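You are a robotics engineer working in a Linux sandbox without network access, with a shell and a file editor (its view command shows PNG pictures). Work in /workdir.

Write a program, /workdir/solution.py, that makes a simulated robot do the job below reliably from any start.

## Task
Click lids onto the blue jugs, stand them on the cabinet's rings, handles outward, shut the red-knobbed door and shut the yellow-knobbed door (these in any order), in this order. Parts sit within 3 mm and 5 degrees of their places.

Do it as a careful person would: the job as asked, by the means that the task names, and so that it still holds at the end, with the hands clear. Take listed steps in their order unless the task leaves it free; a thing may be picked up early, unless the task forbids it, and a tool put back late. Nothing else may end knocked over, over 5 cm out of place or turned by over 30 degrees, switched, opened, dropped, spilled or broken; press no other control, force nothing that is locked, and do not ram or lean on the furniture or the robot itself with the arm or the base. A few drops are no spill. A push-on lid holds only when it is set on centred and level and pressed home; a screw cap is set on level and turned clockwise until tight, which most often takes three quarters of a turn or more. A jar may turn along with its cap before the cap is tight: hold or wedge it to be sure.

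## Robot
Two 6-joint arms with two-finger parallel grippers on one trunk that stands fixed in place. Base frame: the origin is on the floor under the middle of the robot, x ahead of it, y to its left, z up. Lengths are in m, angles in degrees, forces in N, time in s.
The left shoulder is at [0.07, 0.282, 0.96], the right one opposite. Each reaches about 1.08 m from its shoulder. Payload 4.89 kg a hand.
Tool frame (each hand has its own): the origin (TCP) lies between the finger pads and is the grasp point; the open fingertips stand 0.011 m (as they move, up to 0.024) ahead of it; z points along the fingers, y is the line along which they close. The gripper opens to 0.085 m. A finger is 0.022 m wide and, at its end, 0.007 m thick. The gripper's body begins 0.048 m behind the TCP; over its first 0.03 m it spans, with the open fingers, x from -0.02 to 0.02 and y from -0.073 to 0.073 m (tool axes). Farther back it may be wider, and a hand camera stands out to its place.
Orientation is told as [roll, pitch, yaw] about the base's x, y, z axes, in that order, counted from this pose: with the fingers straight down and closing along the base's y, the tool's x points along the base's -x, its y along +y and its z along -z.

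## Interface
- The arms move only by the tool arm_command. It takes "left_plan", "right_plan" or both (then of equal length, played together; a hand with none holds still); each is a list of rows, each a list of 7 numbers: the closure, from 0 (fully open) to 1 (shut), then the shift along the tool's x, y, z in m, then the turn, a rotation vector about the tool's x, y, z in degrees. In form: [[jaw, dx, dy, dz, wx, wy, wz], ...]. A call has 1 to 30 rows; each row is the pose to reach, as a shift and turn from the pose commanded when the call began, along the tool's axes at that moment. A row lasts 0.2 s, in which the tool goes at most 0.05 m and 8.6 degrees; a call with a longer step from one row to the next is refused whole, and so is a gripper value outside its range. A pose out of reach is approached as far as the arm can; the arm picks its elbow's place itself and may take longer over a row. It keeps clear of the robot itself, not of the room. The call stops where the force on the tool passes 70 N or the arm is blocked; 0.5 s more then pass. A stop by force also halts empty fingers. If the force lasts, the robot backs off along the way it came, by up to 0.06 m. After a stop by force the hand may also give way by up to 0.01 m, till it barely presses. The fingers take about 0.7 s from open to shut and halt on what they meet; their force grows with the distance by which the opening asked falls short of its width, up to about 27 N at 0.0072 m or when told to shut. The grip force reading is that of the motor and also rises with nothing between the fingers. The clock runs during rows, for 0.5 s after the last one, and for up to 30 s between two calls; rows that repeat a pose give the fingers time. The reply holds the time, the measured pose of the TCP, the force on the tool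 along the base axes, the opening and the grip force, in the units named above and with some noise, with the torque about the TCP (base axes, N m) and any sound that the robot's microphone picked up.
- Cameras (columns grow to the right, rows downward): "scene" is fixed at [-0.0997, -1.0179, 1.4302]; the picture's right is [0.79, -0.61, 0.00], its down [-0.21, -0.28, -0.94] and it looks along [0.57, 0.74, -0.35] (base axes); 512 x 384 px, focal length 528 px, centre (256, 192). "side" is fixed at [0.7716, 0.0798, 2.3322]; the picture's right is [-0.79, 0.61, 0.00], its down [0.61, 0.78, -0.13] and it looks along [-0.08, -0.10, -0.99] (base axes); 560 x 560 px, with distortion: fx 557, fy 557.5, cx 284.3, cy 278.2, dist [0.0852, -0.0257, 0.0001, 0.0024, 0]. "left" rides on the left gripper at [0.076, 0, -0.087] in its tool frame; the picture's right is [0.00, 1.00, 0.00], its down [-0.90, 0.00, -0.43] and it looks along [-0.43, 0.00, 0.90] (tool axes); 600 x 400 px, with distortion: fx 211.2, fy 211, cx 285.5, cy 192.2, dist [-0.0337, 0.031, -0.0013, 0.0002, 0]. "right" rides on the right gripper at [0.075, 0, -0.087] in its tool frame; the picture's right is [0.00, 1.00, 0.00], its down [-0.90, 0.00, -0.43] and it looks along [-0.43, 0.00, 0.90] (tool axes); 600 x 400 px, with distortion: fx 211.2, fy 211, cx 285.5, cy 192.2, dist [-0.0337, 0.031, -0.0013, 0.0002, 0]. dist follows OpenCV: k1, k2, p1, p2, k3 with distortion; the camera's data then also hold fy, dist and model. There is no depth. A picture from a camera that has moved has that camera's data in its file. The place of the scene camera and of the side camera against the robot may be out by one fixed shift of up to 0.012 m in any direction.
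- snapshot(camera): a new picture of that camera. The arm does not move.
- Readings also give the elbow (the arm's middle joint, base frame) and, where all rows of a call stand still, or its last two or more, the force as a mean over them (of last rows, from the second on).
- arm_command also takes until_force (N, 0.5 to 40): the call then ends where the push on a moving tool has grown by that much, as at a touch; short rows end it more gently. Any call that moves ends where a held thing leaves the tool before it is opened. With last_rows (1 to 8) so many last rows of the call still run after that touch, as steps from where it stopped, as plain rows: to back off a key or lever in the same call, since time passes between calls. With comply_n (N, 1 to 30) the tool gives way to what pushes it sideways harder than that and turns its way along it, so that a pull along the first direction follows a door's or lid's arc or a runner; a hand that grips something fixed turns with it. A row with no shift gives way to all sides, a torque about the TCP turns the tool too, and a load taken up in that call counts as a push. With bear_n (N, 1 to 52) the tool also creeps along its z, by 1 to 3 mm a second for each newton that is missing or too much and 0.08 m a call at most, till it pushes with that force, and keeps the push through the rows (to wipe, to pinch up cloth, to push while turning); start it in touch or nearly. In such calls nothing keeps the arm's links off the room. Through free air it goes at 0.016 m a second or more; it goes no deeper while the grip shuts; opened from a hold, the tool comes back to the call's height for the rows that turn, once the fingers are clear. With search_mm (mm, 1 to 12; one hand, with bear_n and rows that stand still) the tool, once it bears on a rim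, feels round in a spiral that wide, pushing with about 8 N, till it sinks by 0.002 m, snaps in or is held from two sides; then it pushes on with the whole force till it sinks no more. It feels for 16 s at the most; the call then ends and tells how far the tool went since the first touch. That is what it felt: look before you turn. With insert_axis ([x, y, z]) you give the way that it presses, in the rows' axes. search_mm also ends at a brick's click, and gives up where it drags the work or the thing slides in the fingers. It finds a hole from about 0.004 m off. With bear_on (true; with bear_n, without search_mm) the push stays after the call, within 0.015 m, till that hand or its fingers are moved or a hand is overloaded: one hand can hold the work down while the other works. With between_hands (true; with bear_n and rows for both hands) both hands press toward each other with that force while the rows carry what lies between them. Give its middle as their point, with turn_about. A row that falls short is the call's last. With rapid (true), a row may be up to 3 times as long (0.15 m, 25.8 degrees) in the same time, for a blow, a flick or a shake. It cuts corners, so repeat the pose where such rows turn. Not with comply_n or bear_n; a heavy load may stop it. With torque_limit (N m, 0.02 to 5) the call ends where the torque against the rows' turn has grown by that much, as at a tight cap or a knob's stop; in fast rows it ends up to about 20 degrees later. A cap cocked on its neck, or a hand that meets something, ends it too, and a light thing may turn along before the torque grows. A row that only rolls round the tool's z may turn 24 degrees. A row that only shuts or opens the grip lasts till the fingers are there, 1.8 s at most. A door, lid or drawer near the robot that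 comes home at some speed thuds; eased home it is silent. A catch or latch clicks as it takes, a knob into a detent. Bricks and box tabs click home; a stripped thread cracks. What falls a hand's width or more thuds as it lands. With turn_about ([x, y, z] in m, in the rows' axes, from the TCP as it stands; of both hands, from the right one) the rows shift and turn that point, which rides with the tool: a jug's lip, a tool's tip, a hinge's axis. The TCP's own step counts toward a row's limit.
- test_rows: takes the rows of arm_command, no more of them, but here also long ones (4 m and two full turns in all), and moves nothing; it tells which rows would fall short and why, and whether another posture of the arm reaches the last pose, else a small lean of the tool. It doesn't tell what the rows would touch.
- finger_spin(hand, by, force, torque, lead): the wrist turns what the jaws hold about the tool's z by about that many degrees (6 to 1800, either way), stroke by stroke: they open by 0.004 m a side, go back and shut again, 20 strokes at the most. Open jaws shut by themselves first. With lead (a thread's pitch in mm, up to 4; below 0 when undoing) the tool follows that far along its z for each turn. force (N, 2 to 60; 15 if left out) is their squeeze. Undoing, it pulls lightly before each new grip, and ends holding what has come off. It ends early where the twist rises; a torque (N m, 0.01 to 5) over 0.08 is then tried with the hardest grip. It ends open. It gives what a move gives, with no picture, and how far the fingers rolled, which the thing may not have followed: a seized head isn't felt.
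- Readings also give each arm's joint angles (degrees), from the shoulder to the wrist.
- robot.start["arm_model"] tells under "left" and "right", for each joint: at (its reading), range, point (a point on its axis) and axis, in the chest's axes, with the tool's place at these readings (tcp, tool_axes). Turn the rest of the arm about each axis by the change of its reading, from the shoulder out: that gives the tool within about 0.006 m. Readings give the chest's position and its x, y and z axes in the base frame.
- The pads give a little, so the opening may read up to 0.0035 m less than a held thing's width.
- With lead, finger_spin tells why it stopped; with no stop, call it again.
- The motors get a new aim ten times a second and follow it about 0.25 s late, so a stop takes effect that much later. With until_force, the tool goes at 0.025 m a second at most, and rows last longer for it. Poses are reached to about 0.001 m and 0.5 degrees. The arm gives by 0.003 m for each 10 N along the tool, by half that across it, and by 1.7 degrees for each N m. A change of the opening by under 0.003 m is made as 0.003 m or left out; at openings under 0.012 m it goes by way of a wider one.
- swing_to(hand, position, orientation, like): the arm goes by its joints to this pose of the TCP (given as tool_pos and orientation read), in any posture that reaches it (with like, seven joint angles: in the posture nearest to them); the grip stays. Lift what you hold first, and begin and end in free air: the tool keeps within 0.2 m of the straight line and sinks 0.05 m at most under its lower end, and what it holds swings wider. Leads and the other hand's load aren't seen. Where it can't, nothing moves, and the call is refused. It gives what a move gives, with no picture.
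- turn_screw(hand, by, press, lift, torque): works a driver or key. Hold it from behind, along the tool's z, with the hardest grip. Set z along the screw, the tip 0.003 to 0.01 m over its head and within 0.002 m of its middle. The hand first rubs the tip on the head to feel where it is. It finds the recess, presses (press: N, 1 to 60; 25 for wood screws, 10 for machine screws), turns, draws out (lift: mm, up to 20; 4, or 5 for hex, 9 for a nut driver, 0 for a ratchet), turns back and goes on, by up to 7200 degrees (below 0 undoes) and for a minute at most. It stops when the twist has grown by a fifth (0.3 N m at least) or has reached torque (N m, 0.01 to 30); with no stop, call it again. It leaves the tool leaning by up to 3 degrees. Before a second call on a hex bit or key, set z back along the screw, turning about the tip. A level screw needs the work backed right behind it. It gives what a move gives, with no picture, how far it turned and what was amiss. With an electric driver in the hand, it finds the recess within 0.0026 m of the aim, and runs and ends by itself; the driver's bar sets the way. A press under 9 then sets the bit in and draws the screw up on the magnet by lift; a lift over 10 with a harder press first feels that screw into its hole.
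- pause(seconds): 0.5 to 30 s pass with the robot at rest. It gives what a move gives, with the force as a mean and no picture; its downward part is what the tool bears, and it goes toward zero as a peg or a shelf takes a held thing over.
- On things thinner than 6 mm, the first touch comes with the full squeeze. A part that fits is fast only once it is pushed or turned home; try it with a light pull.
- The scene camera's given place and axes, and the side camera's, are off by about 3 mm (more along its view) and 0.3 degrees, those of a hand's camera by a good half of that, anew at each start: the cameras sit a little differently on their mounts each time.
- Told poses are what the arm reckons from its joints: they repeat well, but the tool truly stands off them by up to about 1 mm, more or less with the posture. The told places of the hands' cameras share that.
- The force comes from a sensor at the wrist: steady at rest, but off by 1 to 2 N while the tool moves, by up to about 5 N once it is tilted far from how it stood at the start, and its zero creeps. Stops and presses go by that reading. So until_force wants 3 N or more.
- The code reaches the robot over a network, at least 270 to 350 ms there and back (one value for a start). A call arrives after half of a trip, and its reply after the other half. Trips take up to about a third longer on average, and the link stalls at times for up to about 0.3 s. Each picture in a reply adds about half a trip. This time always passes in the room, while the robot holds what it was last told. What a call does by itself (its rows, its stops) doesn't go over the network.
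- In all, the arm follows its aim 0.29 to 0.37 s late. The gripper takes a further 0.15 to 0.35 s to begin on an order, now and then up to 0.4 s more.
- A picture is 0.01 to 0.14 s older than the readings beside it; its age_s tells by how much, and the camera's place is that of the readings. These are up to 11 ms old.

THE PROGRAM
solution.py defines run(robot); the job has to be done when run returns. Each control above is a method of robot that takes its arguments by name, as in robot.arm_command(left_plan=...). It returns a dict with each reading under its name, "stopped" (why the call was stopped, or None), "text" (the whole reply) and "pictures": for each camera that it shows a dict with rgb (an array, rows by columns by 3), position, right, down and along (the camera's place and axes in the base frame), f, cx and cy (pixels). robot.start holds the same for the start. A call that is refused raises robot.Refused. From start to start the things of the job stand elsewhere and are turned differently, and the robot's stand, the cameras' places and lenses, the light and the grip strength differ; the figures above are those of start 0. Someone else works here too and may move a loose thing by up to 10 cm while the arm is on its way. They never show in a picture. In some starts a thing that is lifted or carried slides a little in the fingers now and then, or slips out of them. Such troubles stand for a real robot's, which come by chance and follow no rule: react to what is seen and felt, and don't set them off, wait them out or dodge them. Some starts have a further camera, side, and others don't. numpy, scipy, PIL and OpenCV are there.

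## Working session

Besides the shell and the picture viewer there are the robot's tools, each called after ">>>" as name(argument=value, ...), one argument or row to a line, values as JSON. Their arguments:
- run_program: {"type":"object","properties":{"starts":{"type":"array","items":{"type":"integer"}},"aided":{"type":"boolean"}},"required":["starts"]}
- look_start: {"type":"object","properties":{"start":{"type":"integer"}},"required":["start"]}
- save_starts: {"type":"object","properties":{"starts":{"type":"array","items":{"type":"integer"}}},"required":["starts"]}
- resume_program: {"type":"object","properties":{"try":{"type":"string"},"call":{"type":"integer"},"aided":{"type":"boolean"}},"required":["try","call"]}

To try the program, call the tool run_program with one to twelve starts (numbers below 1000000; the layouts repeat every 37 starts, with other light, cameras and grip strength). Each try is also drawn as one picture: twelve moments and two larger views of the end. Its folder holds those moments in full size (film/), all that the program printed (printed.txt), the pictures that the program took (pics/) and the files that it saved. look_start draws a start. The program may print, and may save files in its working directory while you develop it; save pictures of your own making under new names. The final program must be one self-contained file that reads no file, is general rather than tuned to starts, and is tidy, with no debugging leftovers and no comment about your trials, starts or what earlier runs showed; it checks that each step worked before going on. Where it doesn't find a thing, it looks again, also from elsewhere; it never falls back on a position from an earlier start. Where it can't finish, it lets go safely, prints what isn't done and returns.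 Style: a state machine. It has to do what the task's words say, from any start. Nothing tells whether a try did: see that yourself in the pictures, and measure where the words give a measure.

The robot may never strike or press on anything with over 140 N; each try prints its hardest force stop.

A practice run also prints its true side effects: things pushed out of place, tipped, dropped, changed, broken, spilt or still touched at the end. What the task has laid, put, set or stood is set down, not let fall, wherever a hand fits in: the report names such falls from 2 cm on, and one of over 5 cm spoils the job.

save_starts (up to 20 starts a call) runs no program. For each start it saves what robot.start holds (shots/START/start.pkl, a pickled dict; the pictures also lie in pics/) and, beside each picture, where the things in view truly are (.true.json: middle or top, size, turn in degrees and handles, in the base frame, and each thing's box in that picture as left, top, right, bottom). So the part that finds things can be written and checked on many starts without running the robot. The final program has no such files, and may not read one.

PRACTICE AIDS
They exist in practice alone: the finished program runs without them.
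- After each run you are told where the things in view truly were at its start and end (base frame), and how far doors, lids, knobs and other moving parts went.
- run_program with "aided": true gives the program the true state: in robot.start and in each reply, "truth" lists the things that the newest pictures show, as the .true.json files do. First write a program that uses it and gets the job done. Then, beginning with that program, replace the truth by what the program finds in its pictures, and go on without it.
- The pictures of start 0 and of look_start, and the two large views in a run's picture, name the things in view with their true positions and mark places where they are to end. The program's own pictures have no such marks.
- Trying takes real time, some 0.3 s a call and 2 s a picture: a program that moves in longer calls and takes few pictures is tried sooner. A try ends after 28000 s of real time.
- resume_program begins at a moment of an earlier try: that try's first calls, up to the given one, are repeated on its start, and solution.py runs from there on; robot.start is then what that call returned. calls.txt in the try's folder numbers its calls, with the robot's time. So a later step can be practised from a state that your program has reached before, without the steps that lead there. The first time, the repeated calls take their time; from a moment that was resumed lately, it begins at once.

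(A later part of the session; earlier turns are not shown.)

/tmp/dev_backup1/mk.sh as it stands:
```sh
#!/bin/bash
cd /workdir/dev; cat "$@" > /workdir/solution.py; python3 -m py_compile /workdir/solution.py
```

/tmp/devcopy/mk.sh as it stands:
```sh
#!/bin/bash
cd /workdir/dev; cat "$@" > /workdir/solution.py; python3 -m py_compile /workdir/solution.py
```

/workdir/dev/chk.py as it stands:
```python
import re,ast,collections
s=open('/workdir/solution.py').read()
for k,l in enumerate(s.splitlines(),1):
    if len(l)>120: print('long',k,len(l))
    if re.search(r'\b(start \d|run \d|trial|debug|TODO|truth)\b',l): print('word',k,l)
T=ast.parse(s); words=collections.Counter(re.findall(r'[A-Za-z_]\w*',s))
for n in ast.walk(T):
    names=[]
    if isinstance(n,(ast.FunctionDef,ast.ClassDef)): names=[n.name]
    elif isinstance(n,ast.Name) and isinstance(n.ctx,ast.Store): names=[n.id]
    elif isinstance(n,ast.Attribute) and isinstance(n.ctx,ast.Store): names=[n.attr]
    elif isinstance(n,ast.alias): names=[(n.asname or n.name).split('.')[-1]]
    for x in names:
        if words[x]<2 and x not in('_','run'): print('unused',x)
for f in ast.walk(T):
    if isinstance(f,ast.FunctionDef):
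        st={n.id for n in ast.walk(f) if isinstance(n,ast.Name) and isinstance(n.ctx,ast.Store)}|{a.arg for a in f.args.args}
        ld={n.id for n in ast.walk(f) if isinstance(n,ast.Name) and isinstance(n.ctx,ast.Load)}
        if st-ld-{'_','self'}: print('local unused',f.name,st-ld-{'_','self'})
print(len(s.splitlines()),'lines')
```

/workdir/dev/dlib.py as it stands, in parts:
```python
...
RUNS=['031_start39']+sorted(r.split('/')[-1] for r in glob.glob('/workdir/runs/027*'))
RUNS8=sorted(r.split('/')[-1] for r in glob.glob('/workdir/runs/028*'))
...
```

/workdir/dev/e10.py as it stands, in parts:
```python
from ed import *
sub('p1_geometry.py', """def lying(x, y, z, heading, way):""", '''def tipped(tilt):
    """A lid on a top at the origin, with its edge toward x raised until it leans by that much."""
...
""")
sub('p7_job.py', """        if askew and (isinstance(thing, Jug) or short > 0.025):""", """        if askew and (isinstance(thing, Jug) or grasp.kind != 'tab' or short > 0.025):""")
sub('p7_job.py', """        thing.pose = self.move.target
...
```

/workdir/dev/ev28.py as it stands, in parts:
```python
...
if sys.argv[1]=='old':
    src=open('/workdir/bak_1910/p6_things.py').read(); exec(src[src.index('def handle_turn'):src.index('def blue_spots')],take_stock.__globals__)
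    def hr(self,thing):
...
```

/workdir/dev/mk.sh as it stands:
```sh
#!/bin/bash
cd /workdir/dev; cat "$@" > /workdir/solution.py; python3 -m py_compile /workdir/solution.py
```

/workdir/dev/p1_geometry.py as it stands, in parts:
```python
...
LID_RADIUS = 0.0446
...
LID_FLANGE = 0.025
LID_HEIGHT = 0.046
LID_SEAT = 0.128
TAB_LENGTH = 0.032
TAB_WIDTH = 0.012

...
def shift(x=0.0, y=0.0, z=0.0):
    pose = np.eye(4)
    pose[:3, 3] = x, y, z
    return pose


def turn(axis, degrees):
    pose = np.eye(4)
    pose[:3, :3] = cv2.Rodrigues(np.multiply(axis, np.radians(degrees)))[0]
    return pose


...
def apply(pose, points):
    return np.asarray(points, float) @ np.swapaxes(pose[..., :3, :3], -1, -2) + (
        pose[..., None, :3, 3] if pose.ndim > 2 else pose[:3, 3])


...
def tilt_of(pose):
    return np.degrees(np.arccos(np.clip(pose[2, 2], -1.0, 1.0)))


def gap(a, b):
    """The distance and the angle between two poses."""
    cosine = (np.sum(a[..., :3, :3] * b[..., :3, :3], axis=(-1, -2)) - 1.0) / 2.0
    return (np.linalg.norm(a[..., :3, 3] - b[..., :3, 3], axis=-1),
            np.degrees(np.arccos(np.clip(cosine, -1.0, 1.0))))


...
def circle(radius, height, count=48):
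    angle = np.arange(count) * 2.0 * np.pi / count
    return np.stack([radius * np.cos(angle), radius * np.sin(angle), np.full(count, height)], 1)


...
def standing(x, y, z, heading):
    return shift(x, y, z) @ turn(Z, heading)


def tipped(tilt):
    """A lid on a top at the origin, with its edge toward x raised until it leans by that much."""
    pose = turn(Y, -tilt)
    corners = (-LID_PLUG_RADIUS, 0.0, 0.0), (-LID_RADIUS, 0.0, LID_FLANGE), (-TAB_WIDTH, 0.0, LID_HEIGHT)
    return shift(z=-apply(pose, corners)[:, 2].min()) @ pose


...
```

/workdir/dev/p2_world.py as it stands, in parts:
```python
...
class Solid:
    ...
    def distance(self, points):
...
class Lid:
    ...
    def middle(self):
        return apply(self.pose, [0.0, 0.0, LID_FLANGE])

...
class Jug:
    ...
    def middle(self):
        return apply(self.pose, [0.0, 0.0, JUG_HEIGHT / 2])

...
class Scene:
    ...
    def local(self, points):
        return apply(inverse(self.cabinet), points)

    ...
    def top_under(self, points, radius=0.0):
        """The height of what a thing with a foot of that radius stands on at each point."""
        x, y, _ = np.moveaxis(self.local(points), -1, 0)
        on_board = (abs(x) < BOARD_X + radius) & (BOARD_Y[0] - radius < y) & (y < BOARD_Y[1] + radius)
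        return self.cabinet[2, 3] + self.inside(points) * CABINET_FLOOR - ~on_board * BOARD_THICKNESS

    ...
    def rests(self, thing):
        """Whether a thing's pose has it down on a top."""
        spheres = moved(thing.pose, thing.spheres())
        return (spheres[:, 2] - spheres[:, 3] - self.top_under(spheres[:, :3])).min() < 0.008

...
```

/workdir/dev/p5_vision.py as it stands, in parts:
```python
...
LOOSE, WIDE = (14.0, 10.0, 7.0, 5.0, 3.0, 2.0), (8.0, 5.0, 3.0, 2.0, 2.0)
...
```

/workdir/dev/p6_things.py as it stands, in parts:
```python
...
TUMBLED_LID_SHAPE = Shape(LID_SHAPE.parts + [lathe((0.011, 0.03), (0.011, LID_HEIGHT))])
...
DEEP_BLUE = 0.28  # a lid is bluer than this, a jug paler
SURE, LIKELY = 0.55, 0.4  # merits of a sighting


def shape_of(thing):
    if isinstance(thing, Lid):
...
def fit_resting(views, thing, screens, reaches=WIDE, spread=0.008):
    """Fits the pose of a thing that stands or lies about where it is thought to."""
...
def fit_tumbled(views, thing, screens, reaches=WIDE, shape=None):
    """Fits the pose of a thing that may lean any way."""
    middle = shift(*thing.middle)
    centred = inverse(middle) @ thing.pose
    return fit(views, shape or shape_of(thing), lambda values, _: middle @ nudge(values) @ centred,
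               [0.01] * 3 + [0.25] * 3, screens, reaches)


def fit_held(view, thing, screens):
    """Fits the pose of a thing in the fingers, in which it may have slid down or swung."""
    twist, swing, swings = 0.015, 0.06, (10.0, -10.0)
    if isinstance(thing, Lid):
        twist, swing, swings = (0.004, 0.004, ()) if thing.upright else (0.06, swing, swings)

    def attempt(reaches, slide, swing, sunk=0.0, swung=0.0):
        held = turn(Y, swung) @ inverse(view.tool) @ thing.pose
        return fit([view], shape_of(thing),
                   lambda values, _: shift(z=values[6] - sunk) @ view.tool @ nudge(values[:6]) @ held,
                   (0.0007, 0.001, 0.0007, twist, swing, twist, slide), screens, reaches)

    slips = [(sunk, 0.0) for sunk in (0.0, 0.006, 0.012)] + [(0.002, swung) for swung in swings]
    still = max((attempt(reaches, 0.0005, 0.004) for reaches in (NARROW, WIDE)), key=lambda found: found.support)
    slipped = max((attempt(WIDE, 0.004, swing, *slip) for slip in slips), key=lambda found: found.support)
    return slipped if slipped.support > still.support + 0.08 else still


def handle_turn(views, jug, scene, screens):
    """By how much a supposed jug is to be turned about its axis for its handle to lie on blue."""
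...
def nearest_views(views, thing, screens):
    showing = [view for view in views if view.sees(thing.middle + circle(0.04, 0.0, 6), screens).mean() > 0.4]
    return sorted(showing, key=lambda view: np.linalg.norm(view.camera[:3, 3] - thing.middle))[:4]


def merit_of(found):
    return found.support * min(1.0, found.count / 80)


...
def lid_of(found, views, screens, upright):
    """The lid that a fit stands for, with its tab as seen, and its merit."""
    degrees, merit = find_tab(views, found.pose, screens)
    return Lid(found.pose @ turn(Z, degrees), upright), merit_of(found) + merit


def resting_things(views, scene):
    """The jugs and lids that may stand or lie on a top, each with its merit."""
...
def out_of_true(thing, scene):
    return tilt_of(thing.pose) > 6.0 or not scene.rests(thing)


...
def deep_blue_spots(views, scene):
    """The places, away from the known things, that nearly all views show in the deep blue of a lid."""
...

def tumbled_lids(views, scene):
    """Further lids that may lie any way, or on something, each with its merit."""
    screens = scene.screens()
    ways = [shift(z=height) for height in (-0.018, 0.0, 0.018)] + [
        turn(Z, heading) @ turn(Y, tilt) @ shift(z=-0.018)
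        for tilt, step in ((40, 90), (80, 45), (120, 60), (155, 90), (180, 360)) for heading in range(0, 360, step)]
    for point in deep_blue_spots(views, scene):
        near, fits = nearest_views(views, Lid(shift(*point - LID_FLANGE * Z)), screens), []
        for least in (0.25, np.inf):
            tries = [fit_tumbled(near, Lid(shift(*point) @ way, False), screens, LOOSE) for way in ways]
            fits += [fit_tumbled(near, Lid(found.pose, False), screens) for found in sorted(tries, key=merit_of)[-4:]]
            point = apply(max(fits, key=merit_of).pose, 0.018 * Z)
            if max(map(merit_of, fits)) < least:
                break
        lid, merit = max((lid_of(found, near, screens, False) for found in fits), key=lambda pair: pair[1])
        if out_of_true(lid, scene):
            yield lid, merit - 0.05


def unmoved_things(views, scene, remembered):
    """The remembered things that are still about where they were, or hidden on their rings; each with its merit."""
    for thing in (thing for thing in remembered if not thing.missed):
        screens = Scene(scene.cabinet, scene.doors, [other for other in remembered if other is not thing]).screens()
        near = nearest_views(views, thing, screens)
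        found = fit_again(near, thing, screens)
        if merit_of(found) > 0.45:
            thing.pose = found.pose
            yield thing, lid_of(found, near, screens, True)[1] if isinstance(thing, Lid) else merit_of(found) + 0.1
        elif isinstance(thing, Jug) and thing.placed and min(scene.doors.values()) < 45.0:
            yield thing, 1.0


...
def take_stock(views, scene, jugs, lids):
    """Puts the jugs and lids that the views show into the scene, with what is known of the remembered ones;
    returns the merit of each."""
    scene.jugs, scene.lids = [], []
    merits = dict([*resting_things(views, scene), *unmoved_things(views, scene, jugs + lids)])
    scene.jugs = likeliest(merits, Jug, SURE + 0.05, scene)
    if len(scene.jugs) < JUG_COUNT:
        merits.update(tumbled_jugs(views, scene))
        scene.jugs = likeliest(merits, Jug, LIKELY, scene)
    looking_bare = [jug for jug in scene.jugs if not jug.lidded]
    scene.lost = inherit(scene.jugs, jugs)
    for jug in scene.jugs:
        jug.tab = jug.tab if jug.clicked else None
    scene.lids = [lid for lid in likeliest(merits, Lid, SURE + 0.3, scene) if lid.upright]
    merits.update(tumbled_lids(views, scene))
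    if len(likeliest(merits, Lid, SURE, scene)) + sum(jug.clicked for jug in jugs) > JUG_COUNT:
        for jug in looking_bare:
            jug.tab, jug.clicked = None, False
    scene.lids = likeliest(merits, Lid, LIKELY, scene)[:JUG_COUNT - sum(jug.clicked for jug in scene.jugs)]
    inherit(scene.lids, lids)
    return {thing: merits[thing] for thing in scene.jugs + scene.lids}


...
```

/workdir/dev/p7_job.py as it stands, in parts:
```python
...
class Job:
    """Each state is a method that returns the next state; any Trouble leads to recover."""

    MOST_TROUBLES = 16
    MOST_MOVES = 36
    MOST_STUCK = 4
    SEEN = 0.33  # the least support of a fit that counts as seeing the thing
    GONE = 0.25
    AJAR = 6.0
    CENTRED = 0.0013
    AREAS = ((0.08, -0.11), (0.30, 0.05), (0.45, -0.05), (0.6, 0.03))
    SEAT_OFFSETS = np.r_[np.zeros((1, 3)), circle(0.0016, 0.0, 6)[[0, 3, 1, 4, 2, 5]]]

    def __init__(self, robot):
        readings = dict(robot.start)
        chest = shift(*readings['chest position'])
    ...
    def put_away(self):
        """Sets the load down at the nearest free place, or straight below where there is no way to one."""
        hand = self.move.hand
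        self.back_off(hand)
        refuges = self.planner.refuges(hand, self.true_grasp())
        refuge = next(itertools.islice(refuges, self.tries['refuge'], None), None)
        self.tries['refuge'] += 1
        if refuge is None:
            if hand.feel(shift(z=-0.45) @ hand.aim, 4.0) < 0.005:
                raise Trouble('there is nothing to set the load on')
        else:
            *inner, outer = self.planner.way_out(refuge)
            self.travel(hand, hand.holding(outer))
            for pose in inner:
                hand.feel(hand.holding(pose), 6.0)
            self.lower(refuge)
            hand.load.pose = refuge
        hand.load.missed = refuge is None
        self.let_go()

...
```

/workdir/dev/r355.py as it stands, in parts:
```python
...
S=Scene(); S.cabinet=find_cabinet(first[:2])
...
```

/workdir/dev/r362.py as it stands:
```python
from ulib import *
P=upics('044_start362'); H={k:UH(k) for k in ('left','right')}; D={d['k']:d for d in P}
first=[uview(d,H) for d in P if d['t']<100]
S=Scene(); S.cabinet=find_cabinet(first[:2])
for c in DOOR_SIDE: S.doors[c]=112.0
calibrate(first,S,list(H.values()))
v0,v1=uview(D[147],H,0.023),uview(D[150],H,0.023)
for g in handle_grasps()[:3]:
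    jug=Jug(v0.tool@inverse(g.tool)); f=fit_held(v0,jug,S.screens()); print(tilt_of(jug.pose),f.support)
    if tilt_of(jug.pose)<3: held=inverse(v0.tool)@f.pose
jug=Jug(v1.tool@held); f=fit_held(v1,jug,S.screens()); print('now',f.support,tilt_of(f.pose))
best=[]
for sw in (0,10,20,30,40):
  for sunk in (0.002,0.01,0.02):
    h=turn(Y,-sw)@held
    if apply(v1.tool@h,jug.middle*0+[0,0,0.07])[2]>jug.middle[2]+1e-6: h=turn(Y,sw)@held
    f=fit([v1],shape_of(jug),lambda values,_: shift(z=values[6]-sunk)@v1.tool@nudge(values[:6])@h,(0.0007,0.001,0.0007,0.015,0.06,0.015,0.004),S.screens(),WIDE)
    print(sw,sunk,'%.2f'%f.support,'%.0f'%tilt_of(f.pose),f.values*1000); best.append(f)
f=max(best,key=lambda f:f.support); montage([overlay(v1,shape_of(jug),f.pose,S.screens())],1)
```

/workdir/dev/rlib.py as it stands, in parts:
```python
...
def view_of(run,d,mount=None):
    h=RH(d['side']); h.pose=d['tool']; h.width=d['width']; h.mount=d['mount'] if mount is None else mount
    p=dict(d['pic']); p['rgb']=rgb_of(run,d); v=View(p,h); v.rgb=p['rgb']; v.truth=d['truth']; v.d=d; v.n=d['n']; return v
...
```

```bash
cd /workdir/dev; sed -i 's/handle_grasps()\[:3\]/handle_grasps()[3:4]/' r362.py; timeout 100 python3 r362.py; python3 - <<'E'
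s=open('p6_things.py').read()
a=s.index("def tumbled_lids(views, scene):"); b=s.index("def unmoved_things(")
new='''def unpropped(lid, scene):
    """Whether a supposed lid hovers or leans in a way that it can't by itself, with nothing there to bear it."""
    if scene.rests(lid) and any(low <= tilt_of(lid.pose) <= high for low, high in LID_TILTS):
        return False
    rim = apply(lid.pose, circle(LID_RADIUS + 0.008, LID_FLANGE / 2, 16))
    return (np.ptp(scene.top_under(rim)) == 0.0 and lid.middle[2] < scene.cabinet[2, 3] + 0.06
            and all(solid.distance(rim).min() > 0.012 for solid in scene.screens()))


def overturned_fits(views, point, scene):
    """Fits of a lid that lies upside down at a point, on its tab alone or on its tab and its edge."""
    fits = []
    for heading, tilt in [(0, 180)] + [(heading, 148) for heading in range(0, 360, 45)]:
        pose = standing(0.0, 0.0, scene.top_under(point), heading) @ tipped(tilt)
        pose[:2, 3] += (point - apply(pose, 0.018 * Z))[:2]
        fits.append(fit_resting(views, Lid(pose, False), scene.screens()))
    return fits


def tumbled_lids(views, scene):
    """Further lids that may lie any way, or on something, each with its merit."""
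    screens = scene.screens()
    ways = [shift(z=height) for height in (-0.018, 0.0, 0.018)] + [
        turn(Z, heading) @ turn(Y, tilt) @ shift(z=-0.018)
        for tilt, step in ((40, 90), (80, 45), (120, 60), (155, 90), (180, 360)) for heading in range(0, 360, step)]
    for point in deep_blue_spots(views, scene):
        near, fits = nearest_views(views, Lid(shift(*point - LID_FLANGE * Z)), screens), []
        for least in (0.25, np.inf):
            tries = [fit_tumbled(near, Lid(shift(*point) @ way, False), screens, LOOSE) for way in ways]
            fits += [fit_tumbled(near, Lid(found.pose, False), screens) for found in sorted(tries, key=merit_of)[-4:]]
            point = apply(max(fits, key=merit_of).pose, 0.018 * Z)
            if max(map(merit_of, fits)) < least:
                break
        else:
            fits += sorted(overturned_fits(near, point, scene), key=merit_of)[-2:]
        lid, merit = max((lid_of(found, near, screens, False) for found in fits),
                         key=lambda pair: pair[1] - 0.1 * unpropped(pair[0], scene))
        if out_of_true(lid, scene):
            yield lid, merit - 0.05


'''
s=s[:a]+new+s[b:]
s=s.replace("""            if max(map(merit_of, fits)) < least:
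                break
        else:
            fits += sorted(overturned_fits(near, point, scene), key=merit_of)[-2:]
""","""            if max(map(merit_of, fits)) < least:
                break
        fits += sorted(overturned_fits(near, point, scene), key=merit_of)[-2:]
""")
open('p6_things.py','w').write(s)
s=open('p1_geometry.py').read()
s=s.replace("LID_SEAT = 0.128\n","LID_SEAT = 0.128\nLID_TILTS = ((0.0, 4.0), (80.0, 100.0), (141.0, 155.0), (176.0, 180.0))  # at which it lies by itself\n")
open('p1_geometry.py','w').write(s)
s=open('r355.py').read()
s=s[:s.index("    ways = ")]+'''    for lid,m in tumbled_lids(views,S):
        if S.local(lid.middle)[0]<-0.48 and S.local(lid.middle)[1]<0.2:
            print('  %.2f tilt %3.0f'%(m,tilt_of(lid.pose)),S.local(apply(lid.pose,0.0125*Z))*1000,lid.pose[:3,2]*100,unpropped(lid,S))
            near=nearest_views(views,lid,screens)
            print('     ',[('%.2f'%merit_of(f),round(tilt_of(f.pose))) for f in overturned_fits(near,apply(lid.pose,0.018*Z),S)])
    for lid,m in resting_things(views,S):
        if S.local(lid.middle)[0]<-0.48 and isinstance(lid,Lid): print('  resting %.2f'%m,S.local(lid.middle)*1000)
'''
open('r355.py','w').write(s)
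E
(timeout 100 python3 r355.py "[(1110,1205),(1240,1335),(1370,1460)]" > o1.txt 2>&1 &) ; timeout 100 python3 r355.py "[(760,855),(880,960),(1880,1970)]" > o2.txt 2>&1; sleep 3; cat o2.txt o1.txt; cat tstock.py | head -50
```

```text
0.6289755500690414 0.6333396761843368
now 0.21358288233831613 4.873246809528969
0 0.002 0.21 5 [ 0.   0.2 -0.  -4.2 85.3 -1.1 -0.3]
0 0.01 0.21 5 [-0.1  0.2 -0.2 -4.6 81.6 -0.8  7.1]
0 0.02 0.17 2 [ -0.    0.6  -0.1 -13.3 -35.1  -3.6   2.5]
10 0.002 0.21 13 [-0.  -0.6 -0.1 11.9 48.3  1.   4.3]
10 0.01 0.17 10 [ 0.  -0.4 -0.   6.7  7.4  3.7 -0.3]
10 0.02 0.18 13 [ 0.  -0.6  0.  11.3 50.6  2.1 -1.6]
20 0.002 0.22 26 [  0.1   0.   -0.1  -5.4 103.7   9.3   0.3]
20 0.01 0.23 26 [  0.1   0.   -0.1  -5.3 113.5   9.    1.8]
20 0.02 0.18 24 [  0.    0.5  -0.1 -14.2  76.8  10.1   0.7]
30 0.002 0.59 35 [ -0.2  -0.7  -0.2  19.2  83.8 -13.9   9. ]
30 0.01 0.59 35 [ -0.3  -0.7  -0.4  18.8  83.7 -14.   16.7]
30 0.02 0.28 29 [ -0.    0.   -0.1  -1.4 -19.1   2.3   2.5]
40 0.002 0.34 37 [  0.   -1.1  -0.   20.7 -54.7 -10.    0. ]
40 0.01 0.30 38 [  0.   -1.2  -0.2  22.  -39.   -8.2   2.8]
40 0.02 0.29 40 [ 0.1 -1.4 -0.2 25.2  2.  -4.7  2.9]
survey [322, 324, 326, 328, 333, 335, 337, 340, 343, 345]
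  0.71 tilt 148 [-569.3   29.    18.6] [ 53.4  -2.4 -84.5] False
      [('0.78', 179), ('0.65', 150), ('0.70', 149), ('0.56', 149), ('0.70', 148), ('0.76', 148), ('0.71', 149), ('0.69', 148), ('0.67', 149)]
  resting 0.62 [-567.5   32.7   13. ]
survey [361, 363, 365, 367, 371, 373, 375, 377, 380, 382]
  0.71 tilt 147 [-569.2   28.3   19.3] [ 53.8   0.2 -84.3] False
      [('0.79', 179), ('0.65', 150), ('0.69', 149), ('0.55', 149), ('0.68', 149), ('0.76', 147), ('0.70', 149), ('0.70', 148), ('0.65', 149)]
  resting 0.58 [-567.4   32.2   13. ]
survey [694, 696, 698, 700, 704, 706, 708, 710, 714, 716, 719]
  0.84 tilt 148 [-565.2   87.5   19.2] [ 50.4  17.6 -84.6] False
      [('0.73', 180), ('0.52', 150), ('0.52', 149), ('0.56', 149), ('0.67', 149), ('0.88', 148), ('0.85', 148), ('0.67', 149), ('0.60', 150)]
  resting 0.57 [-563.9   90.1   13. ]
survey [444, 446, 448, 451, 454, 456, 458, 460, 463, 465]
  0.78 tilt 146 [-565.4   87.8   18.3] [ 53.2  15.4 -83.2] False
      [('0.78', 179), ('0.50', 150), ('0.53', 149), ('0.53', 149), ('0.69', 149), ('0.84', 148), ('0.76', 148), ('0.71', 148), ('0.60', 149)]
  resting 0.56 [-564.2   90.4   13. ]
survey [484, 486, 488, 490, 493, 496, 498, 500, 503, 505]
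  0.76 tilt 148 [-565.9   87.8   19.3] [ 53.4   1.2 -84.6] False
      [('0.77', 179), ('0.50', 150), ('0.53', 148), ('0.52', 149), ('0.68', 149), ('0.81', 148), ('0.76', 148), ('0.69', 149), ('0.61', 149)]
  resting 0.55 [-564.3   90.    13. ]
survey [526, 528, 530, 532, 536, 538, 541, 544, 547, 549]
  0.80 tilt 146 [-565.5   87.7   18.3] [ 52.9  17.1 -83.1] False
      [('0.79', 179), ('0.53', 150), ('0.52', 149), ('0.54', 149), ('0.69', 149), ('0.84', 148), ('0.77', 148), ('0.70', 148), ('0.59', 149)]
  resting 0.56 [-564.4   90.2   13. ]
from dlib import *
def cases(runs):
    for run in runs:
        D=load_run(run); ns=list(D); seen=[]
        for k,g in enumerate(groups_of(run)):
            if not k: continue
            jugs,lids=truth_things(g); odd=[t for t in jugs+lids if tilt_of(t.pose)>2 or (0.74<t.pose[2,3]<0.8)]
            new=[t for t in odd if all(np.linalg.norm(t.middle-s)>0.005 for s in seen)]; seen+=[t.middle for t in odd]
            if not new and len(jugs)==3 and len(lids)+sum(j.lidded for j in jugs)==3 and not ALL: continue
            before=D[ns[ns.index(g[0]['n'])-1]]; S,th=scene_of(before); S.doors=true_doors(g)
            if th is not None: th.missed=True
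            yield run,k,g,S,jugs+lids,new
import os; ALL=os.environ.get('ALL')
def report(S,truth,merits):
    out=[]; used=set(); good=True
    for t in S.jugs+S.lids:
        c=[u for u in truth if type(u)==type(t)]
        m=min(c,key=lambda u:np.linalg.norm(u.middle-t.middle),default=None); d=np.linalg.norm(m.middle-t.middle)*1000 if m else 999
        if d>=30 or m in used: out.append('FALSE %s%s t%.0f m%.2f'%(t.name,S.local(t.middle).round(2),tilt_of(t.pose),merits[t])); good=False; continue
        used.add(m); a=np.degrees(np.arccos(min(1,m.pose[:3,2]@t.pose[:3,2]))) if isinstance(t,Lid) else gap(m.pose,t.pose)[1]
        bad=d>6 or a>8 or (isinstance(t,Jug) and t.lidded!=m.lidded); good&=not bad
        if bad or tilt_of(m.pose)>2 or 0.74<m.pose[2,3]<0.8 or merits[t]<0.6 or not t.upright: out.append('%s%s%s t%.0f d%.1f a%.0f m%.2f'%('BAD '*int(bad),t.name,'*'*(not t.upright),tilt_of(m.pose),d,a,merits[t]))
    miss=[m for m in truth if m not in used]
    return good and not miss,' | '.join(out)+''.join(' MISSING %s%s t%.0f'%(m.name,S.local(m.middle).round(2),tilt_of(m.pose)) for m in miss)
if __name__=='__main__':
    runs=[r for r in RUNS+RUNS8 if len(sys.argv)<3 or r[-2:] in sys.argv[2:]]
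    for run,k,g,S,truth,new in cases(runs[int(sys.argv[1])::2] if sys.argv[1]!='a' else runs):
        V=[view_of(run,d) for d in g]; t=time.time(); M=take_stock(V,S,S.jugs,S.lids); ok,txt=report(S,truth,M)
        print('ok ' if ok else 'BAD',run[-2:],k,len(V),'%.0fs'%(time.time()-t),txt,flush=True)
```

```bash
cd /workdir/dev; python3 - <<'E'
s=open('p6_things.py').read()
a=s.index("def unpropped(lid, scene):"); b=s.index("def overturned_fits(")
new='''def doubt_of(lid, scene, remembered):
    """The merit that a supposed lid loses for lying as it can't without a prop, or as the fingers did not find it."""
    disproved = any(old.missed and not old.upright and gap(old.pose, lid.pose)[0] < 0.01
                    and old.pose[:3, 2] @ lid.pose[:3, 2] > 0.97 for old in remembered)
    rim = apply(lid.pose, circle(LID_RADIUS + 0.008, LID_FLANGE / 2, 16))
    tops = scene.top_under(rim)
    height = apply(lid.pose, np.concatenate(TUMBLED_LID_SHAPE.parts))[:, 2].min() - tops.min()
    propped = np.ptp(tops) > 0.0 or height > 0.04 or any(solid.distance(rim).min() < 0.012 for solid in scene.screens())
    rests = [doubt for (low, high), doubt in LID_TILTS.items() if low <= tilt_of(lid.pose) <= high and height < 0.006]
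    return 0.06 * disproved + min(rests + [0.03 if propped else 0.1])


'''
s=s[:a]+new+s[b:]
s=s.replace("def tumbled_lids(views, scene):","def tumbled_lids(views, scene, remembered):")
s=s.replace("key=lambda pair: pair[1] - 0.1 * unpropped(pair[0], scene))","key=lambda pair: pair[1] - doubt_of(pair[0], scene, remembered))")
s=s.replace("merits.update(tumbled_lids(views, scene))","merits.update(tumbled_lids(views, scene, lids))")
s=s.replace("SURE, LIKELY = 0.55, 0.4  # merits of a sighting\n","SURE, LIKELY = 0.55, 0.4  # merits of a sighting\n# The tilts at which a lid lies without a prop, and the merit that it loses for each.\nLID_TILTS = {(0.0, 4.0): 0.0, (80.0, 100.0): 0.0, (141.0, 155.0): 0.0, (176.0, 180.0): 0.04}\n")
old=s[s.index("    slipped = max((attempt(WIDE, 0.004, swing, *slip)"):s.index("    return slipped if slipped.support")]
new='''    slipped = max((attempt(WIDE, 0.004, swing, *slip) for slip in slips), key=lambda found: found.support)
    if isinstance(thing, Jug) and max(still.support, slipped.support) < LIKELY:
        dangling = [attempt(WIDE, 0.004, swing, 0.006, swung) for swung in (20.0, 30.0, 40.0, -20.0, -30.0, -40.0)]
        slipped = max(slipped, *dangling, key=lambda found: found.support - 0.08 * (found is not slipped))
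'''
s=s.replace(old,new)
open('p6_things.py','w').write(s)
s=open('p1_geometry.py').read()
s=s.replace("LID_TILTS = ((0.0, 4.0), (80.0, 100.0), (141.0, 155.0), (176.0, 180.0))  # at which it lies by itself\n","")
open('p1_geometry.py','w').write(s)
s=open('p7_job.py').read()
s=s.replace("itertools.islice(refuges, self.tries['refuge'], None)","itertools.islice(refuges, self.tries['refuge'], self.MOST_REFUGES)").replace("    MOST_STUCK = 4\n","    MOST_STUCK = 4\n    MOST_REFUGES = 3\n")
open('p7_job.py','w').write(s)
s=open('r355.py').read()
s=s.replace("tumbled_lids(views,S)","tumbled_lids(views,S,[])").replace("unpropped(lid,S)","doubt_of(lid,S,[])")
open('r355.py','w').write(s)
s=open('r362.py').read(); open('r362.py','w').write(s[:s.index("best=[]")])
s=open('tstock.py').read()
s=s.replace("    runs=[r for r in RUNS+RUNS8 if","    runs=[r for r in RUNS if")
s=s.replace("        V=[view_of(run,d) for d in g];","        if not any(tilt_of(t.pose)>2 for t in new): continue\n        V=[view_of(run,d) for d in g];")
open('tstock2.py','w').write(s)
E
(timeout 200 python3 tstock2.py 0 > o1.txt 2>&1 &) ; python3 r362.py;  timeout 100 python3 r355.py "[(880,960),(1240,1335)]" | grep tilt; timeout 170 python3 tstock2.py 1 > o2.txt 2>&1; sleep 3; cat o2.txt o1.txt | cut -c1-200
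```

```text
0.6289755500690414 0.6333396761843368
now 0.5945095232458257 34.76169439319208
  0.71 tilt 147 [-569.2   28.3   19.3] [ 53.8   0.2 -84.3] 0.0
  0.76 tilt 148 [-565.9   87.8   19.3] [ 53.4   1.2 -84.6] 0.0
ok  38 5 10 12s lid* t78 d0.8 a0 m0.65
ok  41 2 10 19s lid* t114 d1.5 a1 m0.70
ok  41 3 10 14s lid* t116 d1.3 a2 m0.71
ok  41 4 10 14s lid* t12 d2.1 a2 m1.04
ok  43 5 10 15s lid* t153 d1.4 a3 m0.72
ok  46 3 10 12s lid* t20 d1.1 a2 m1.14
ok  46 4 10 11s lid* t5 d1.5 a1 m1.06 | lid t0 d0.6 a0 m0.54
ok  49 4 10 21s lid* t79 d0.7 a2 m0.74
ok  49 5 10 15s lid* t38 d1.5 a2 m0.85 | lid* t79 d1.5 a2 m0.77
ok  39 1 8 16s lid* t14 d1.7 a2 m0.89
ok  39 2 28 18s lid* t24 d1.0 a2 m0.98
ok  39 5 8 15s lid* t24 d1.6 a2 m0.82
ok  39 1 10 15s lid* t77 d1.6 a1 m0.82
ok  39 2 12 13s lid* t14 d1.7 a2 m0.98 | lid* t77 d2.7 a2 m0.68
ok  44 1 10 17s lid* t180 d1.3 a3 m0.89
ok  47 3 10 19s lid* t49 d1.6 a1 m0.99
```

```bash
cd /workdir/dev; ./mk.sh p[1-7]_*.py; python3 chk.py; python3 -c "import ast;ast.parse(open('/workdir/solution.py').read())"; mkdir -p ../bak_2230; cp p[1-7]_*.py ../solution.py ../bak_2230/; diff ../bak_1945/p7_job.py p7_job.py
```

```text
2488 lines
11c11,12
<     MOST_STUCK = 7
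---
>     MOST_STUCK = 4
>     MOST_REFUGES = 3
237c238
<         if self.doors_in_the_way() and self.tries['open'] < 4:
---
>         if self.doors_in_the_way() and self.tries['open'] < 7:
242a244,246
>         if self.move is None and self.tries['clearing'] < 2 * self.tries['stuck']:
>             self.tries['clearing'] += 1
>             self.move = self.planner.clearing_move()
247,249d250
<             if self.tries['stuck'] % 3 != 1:
<                 self.move = self.planner.clearing_move()
<         if self.move is None:
453c454
<         refuge = next(itertools.islice(refuges, self.tries['refuge'], None), None)
---
>         refuge = next(itertools.islice(refuges, self.tries['refuge'], self.MOST_REFUGES), None)
521c522,523
<         for count, what in ((sum(jug.clicked for jug in jugs), 'without a lid'),
---
>         for count, what in ((len(jugs), 'not found'),
>                             (sum(jug.clicked for jug in jugs + self.scene.lost), 'without a lid'),
```

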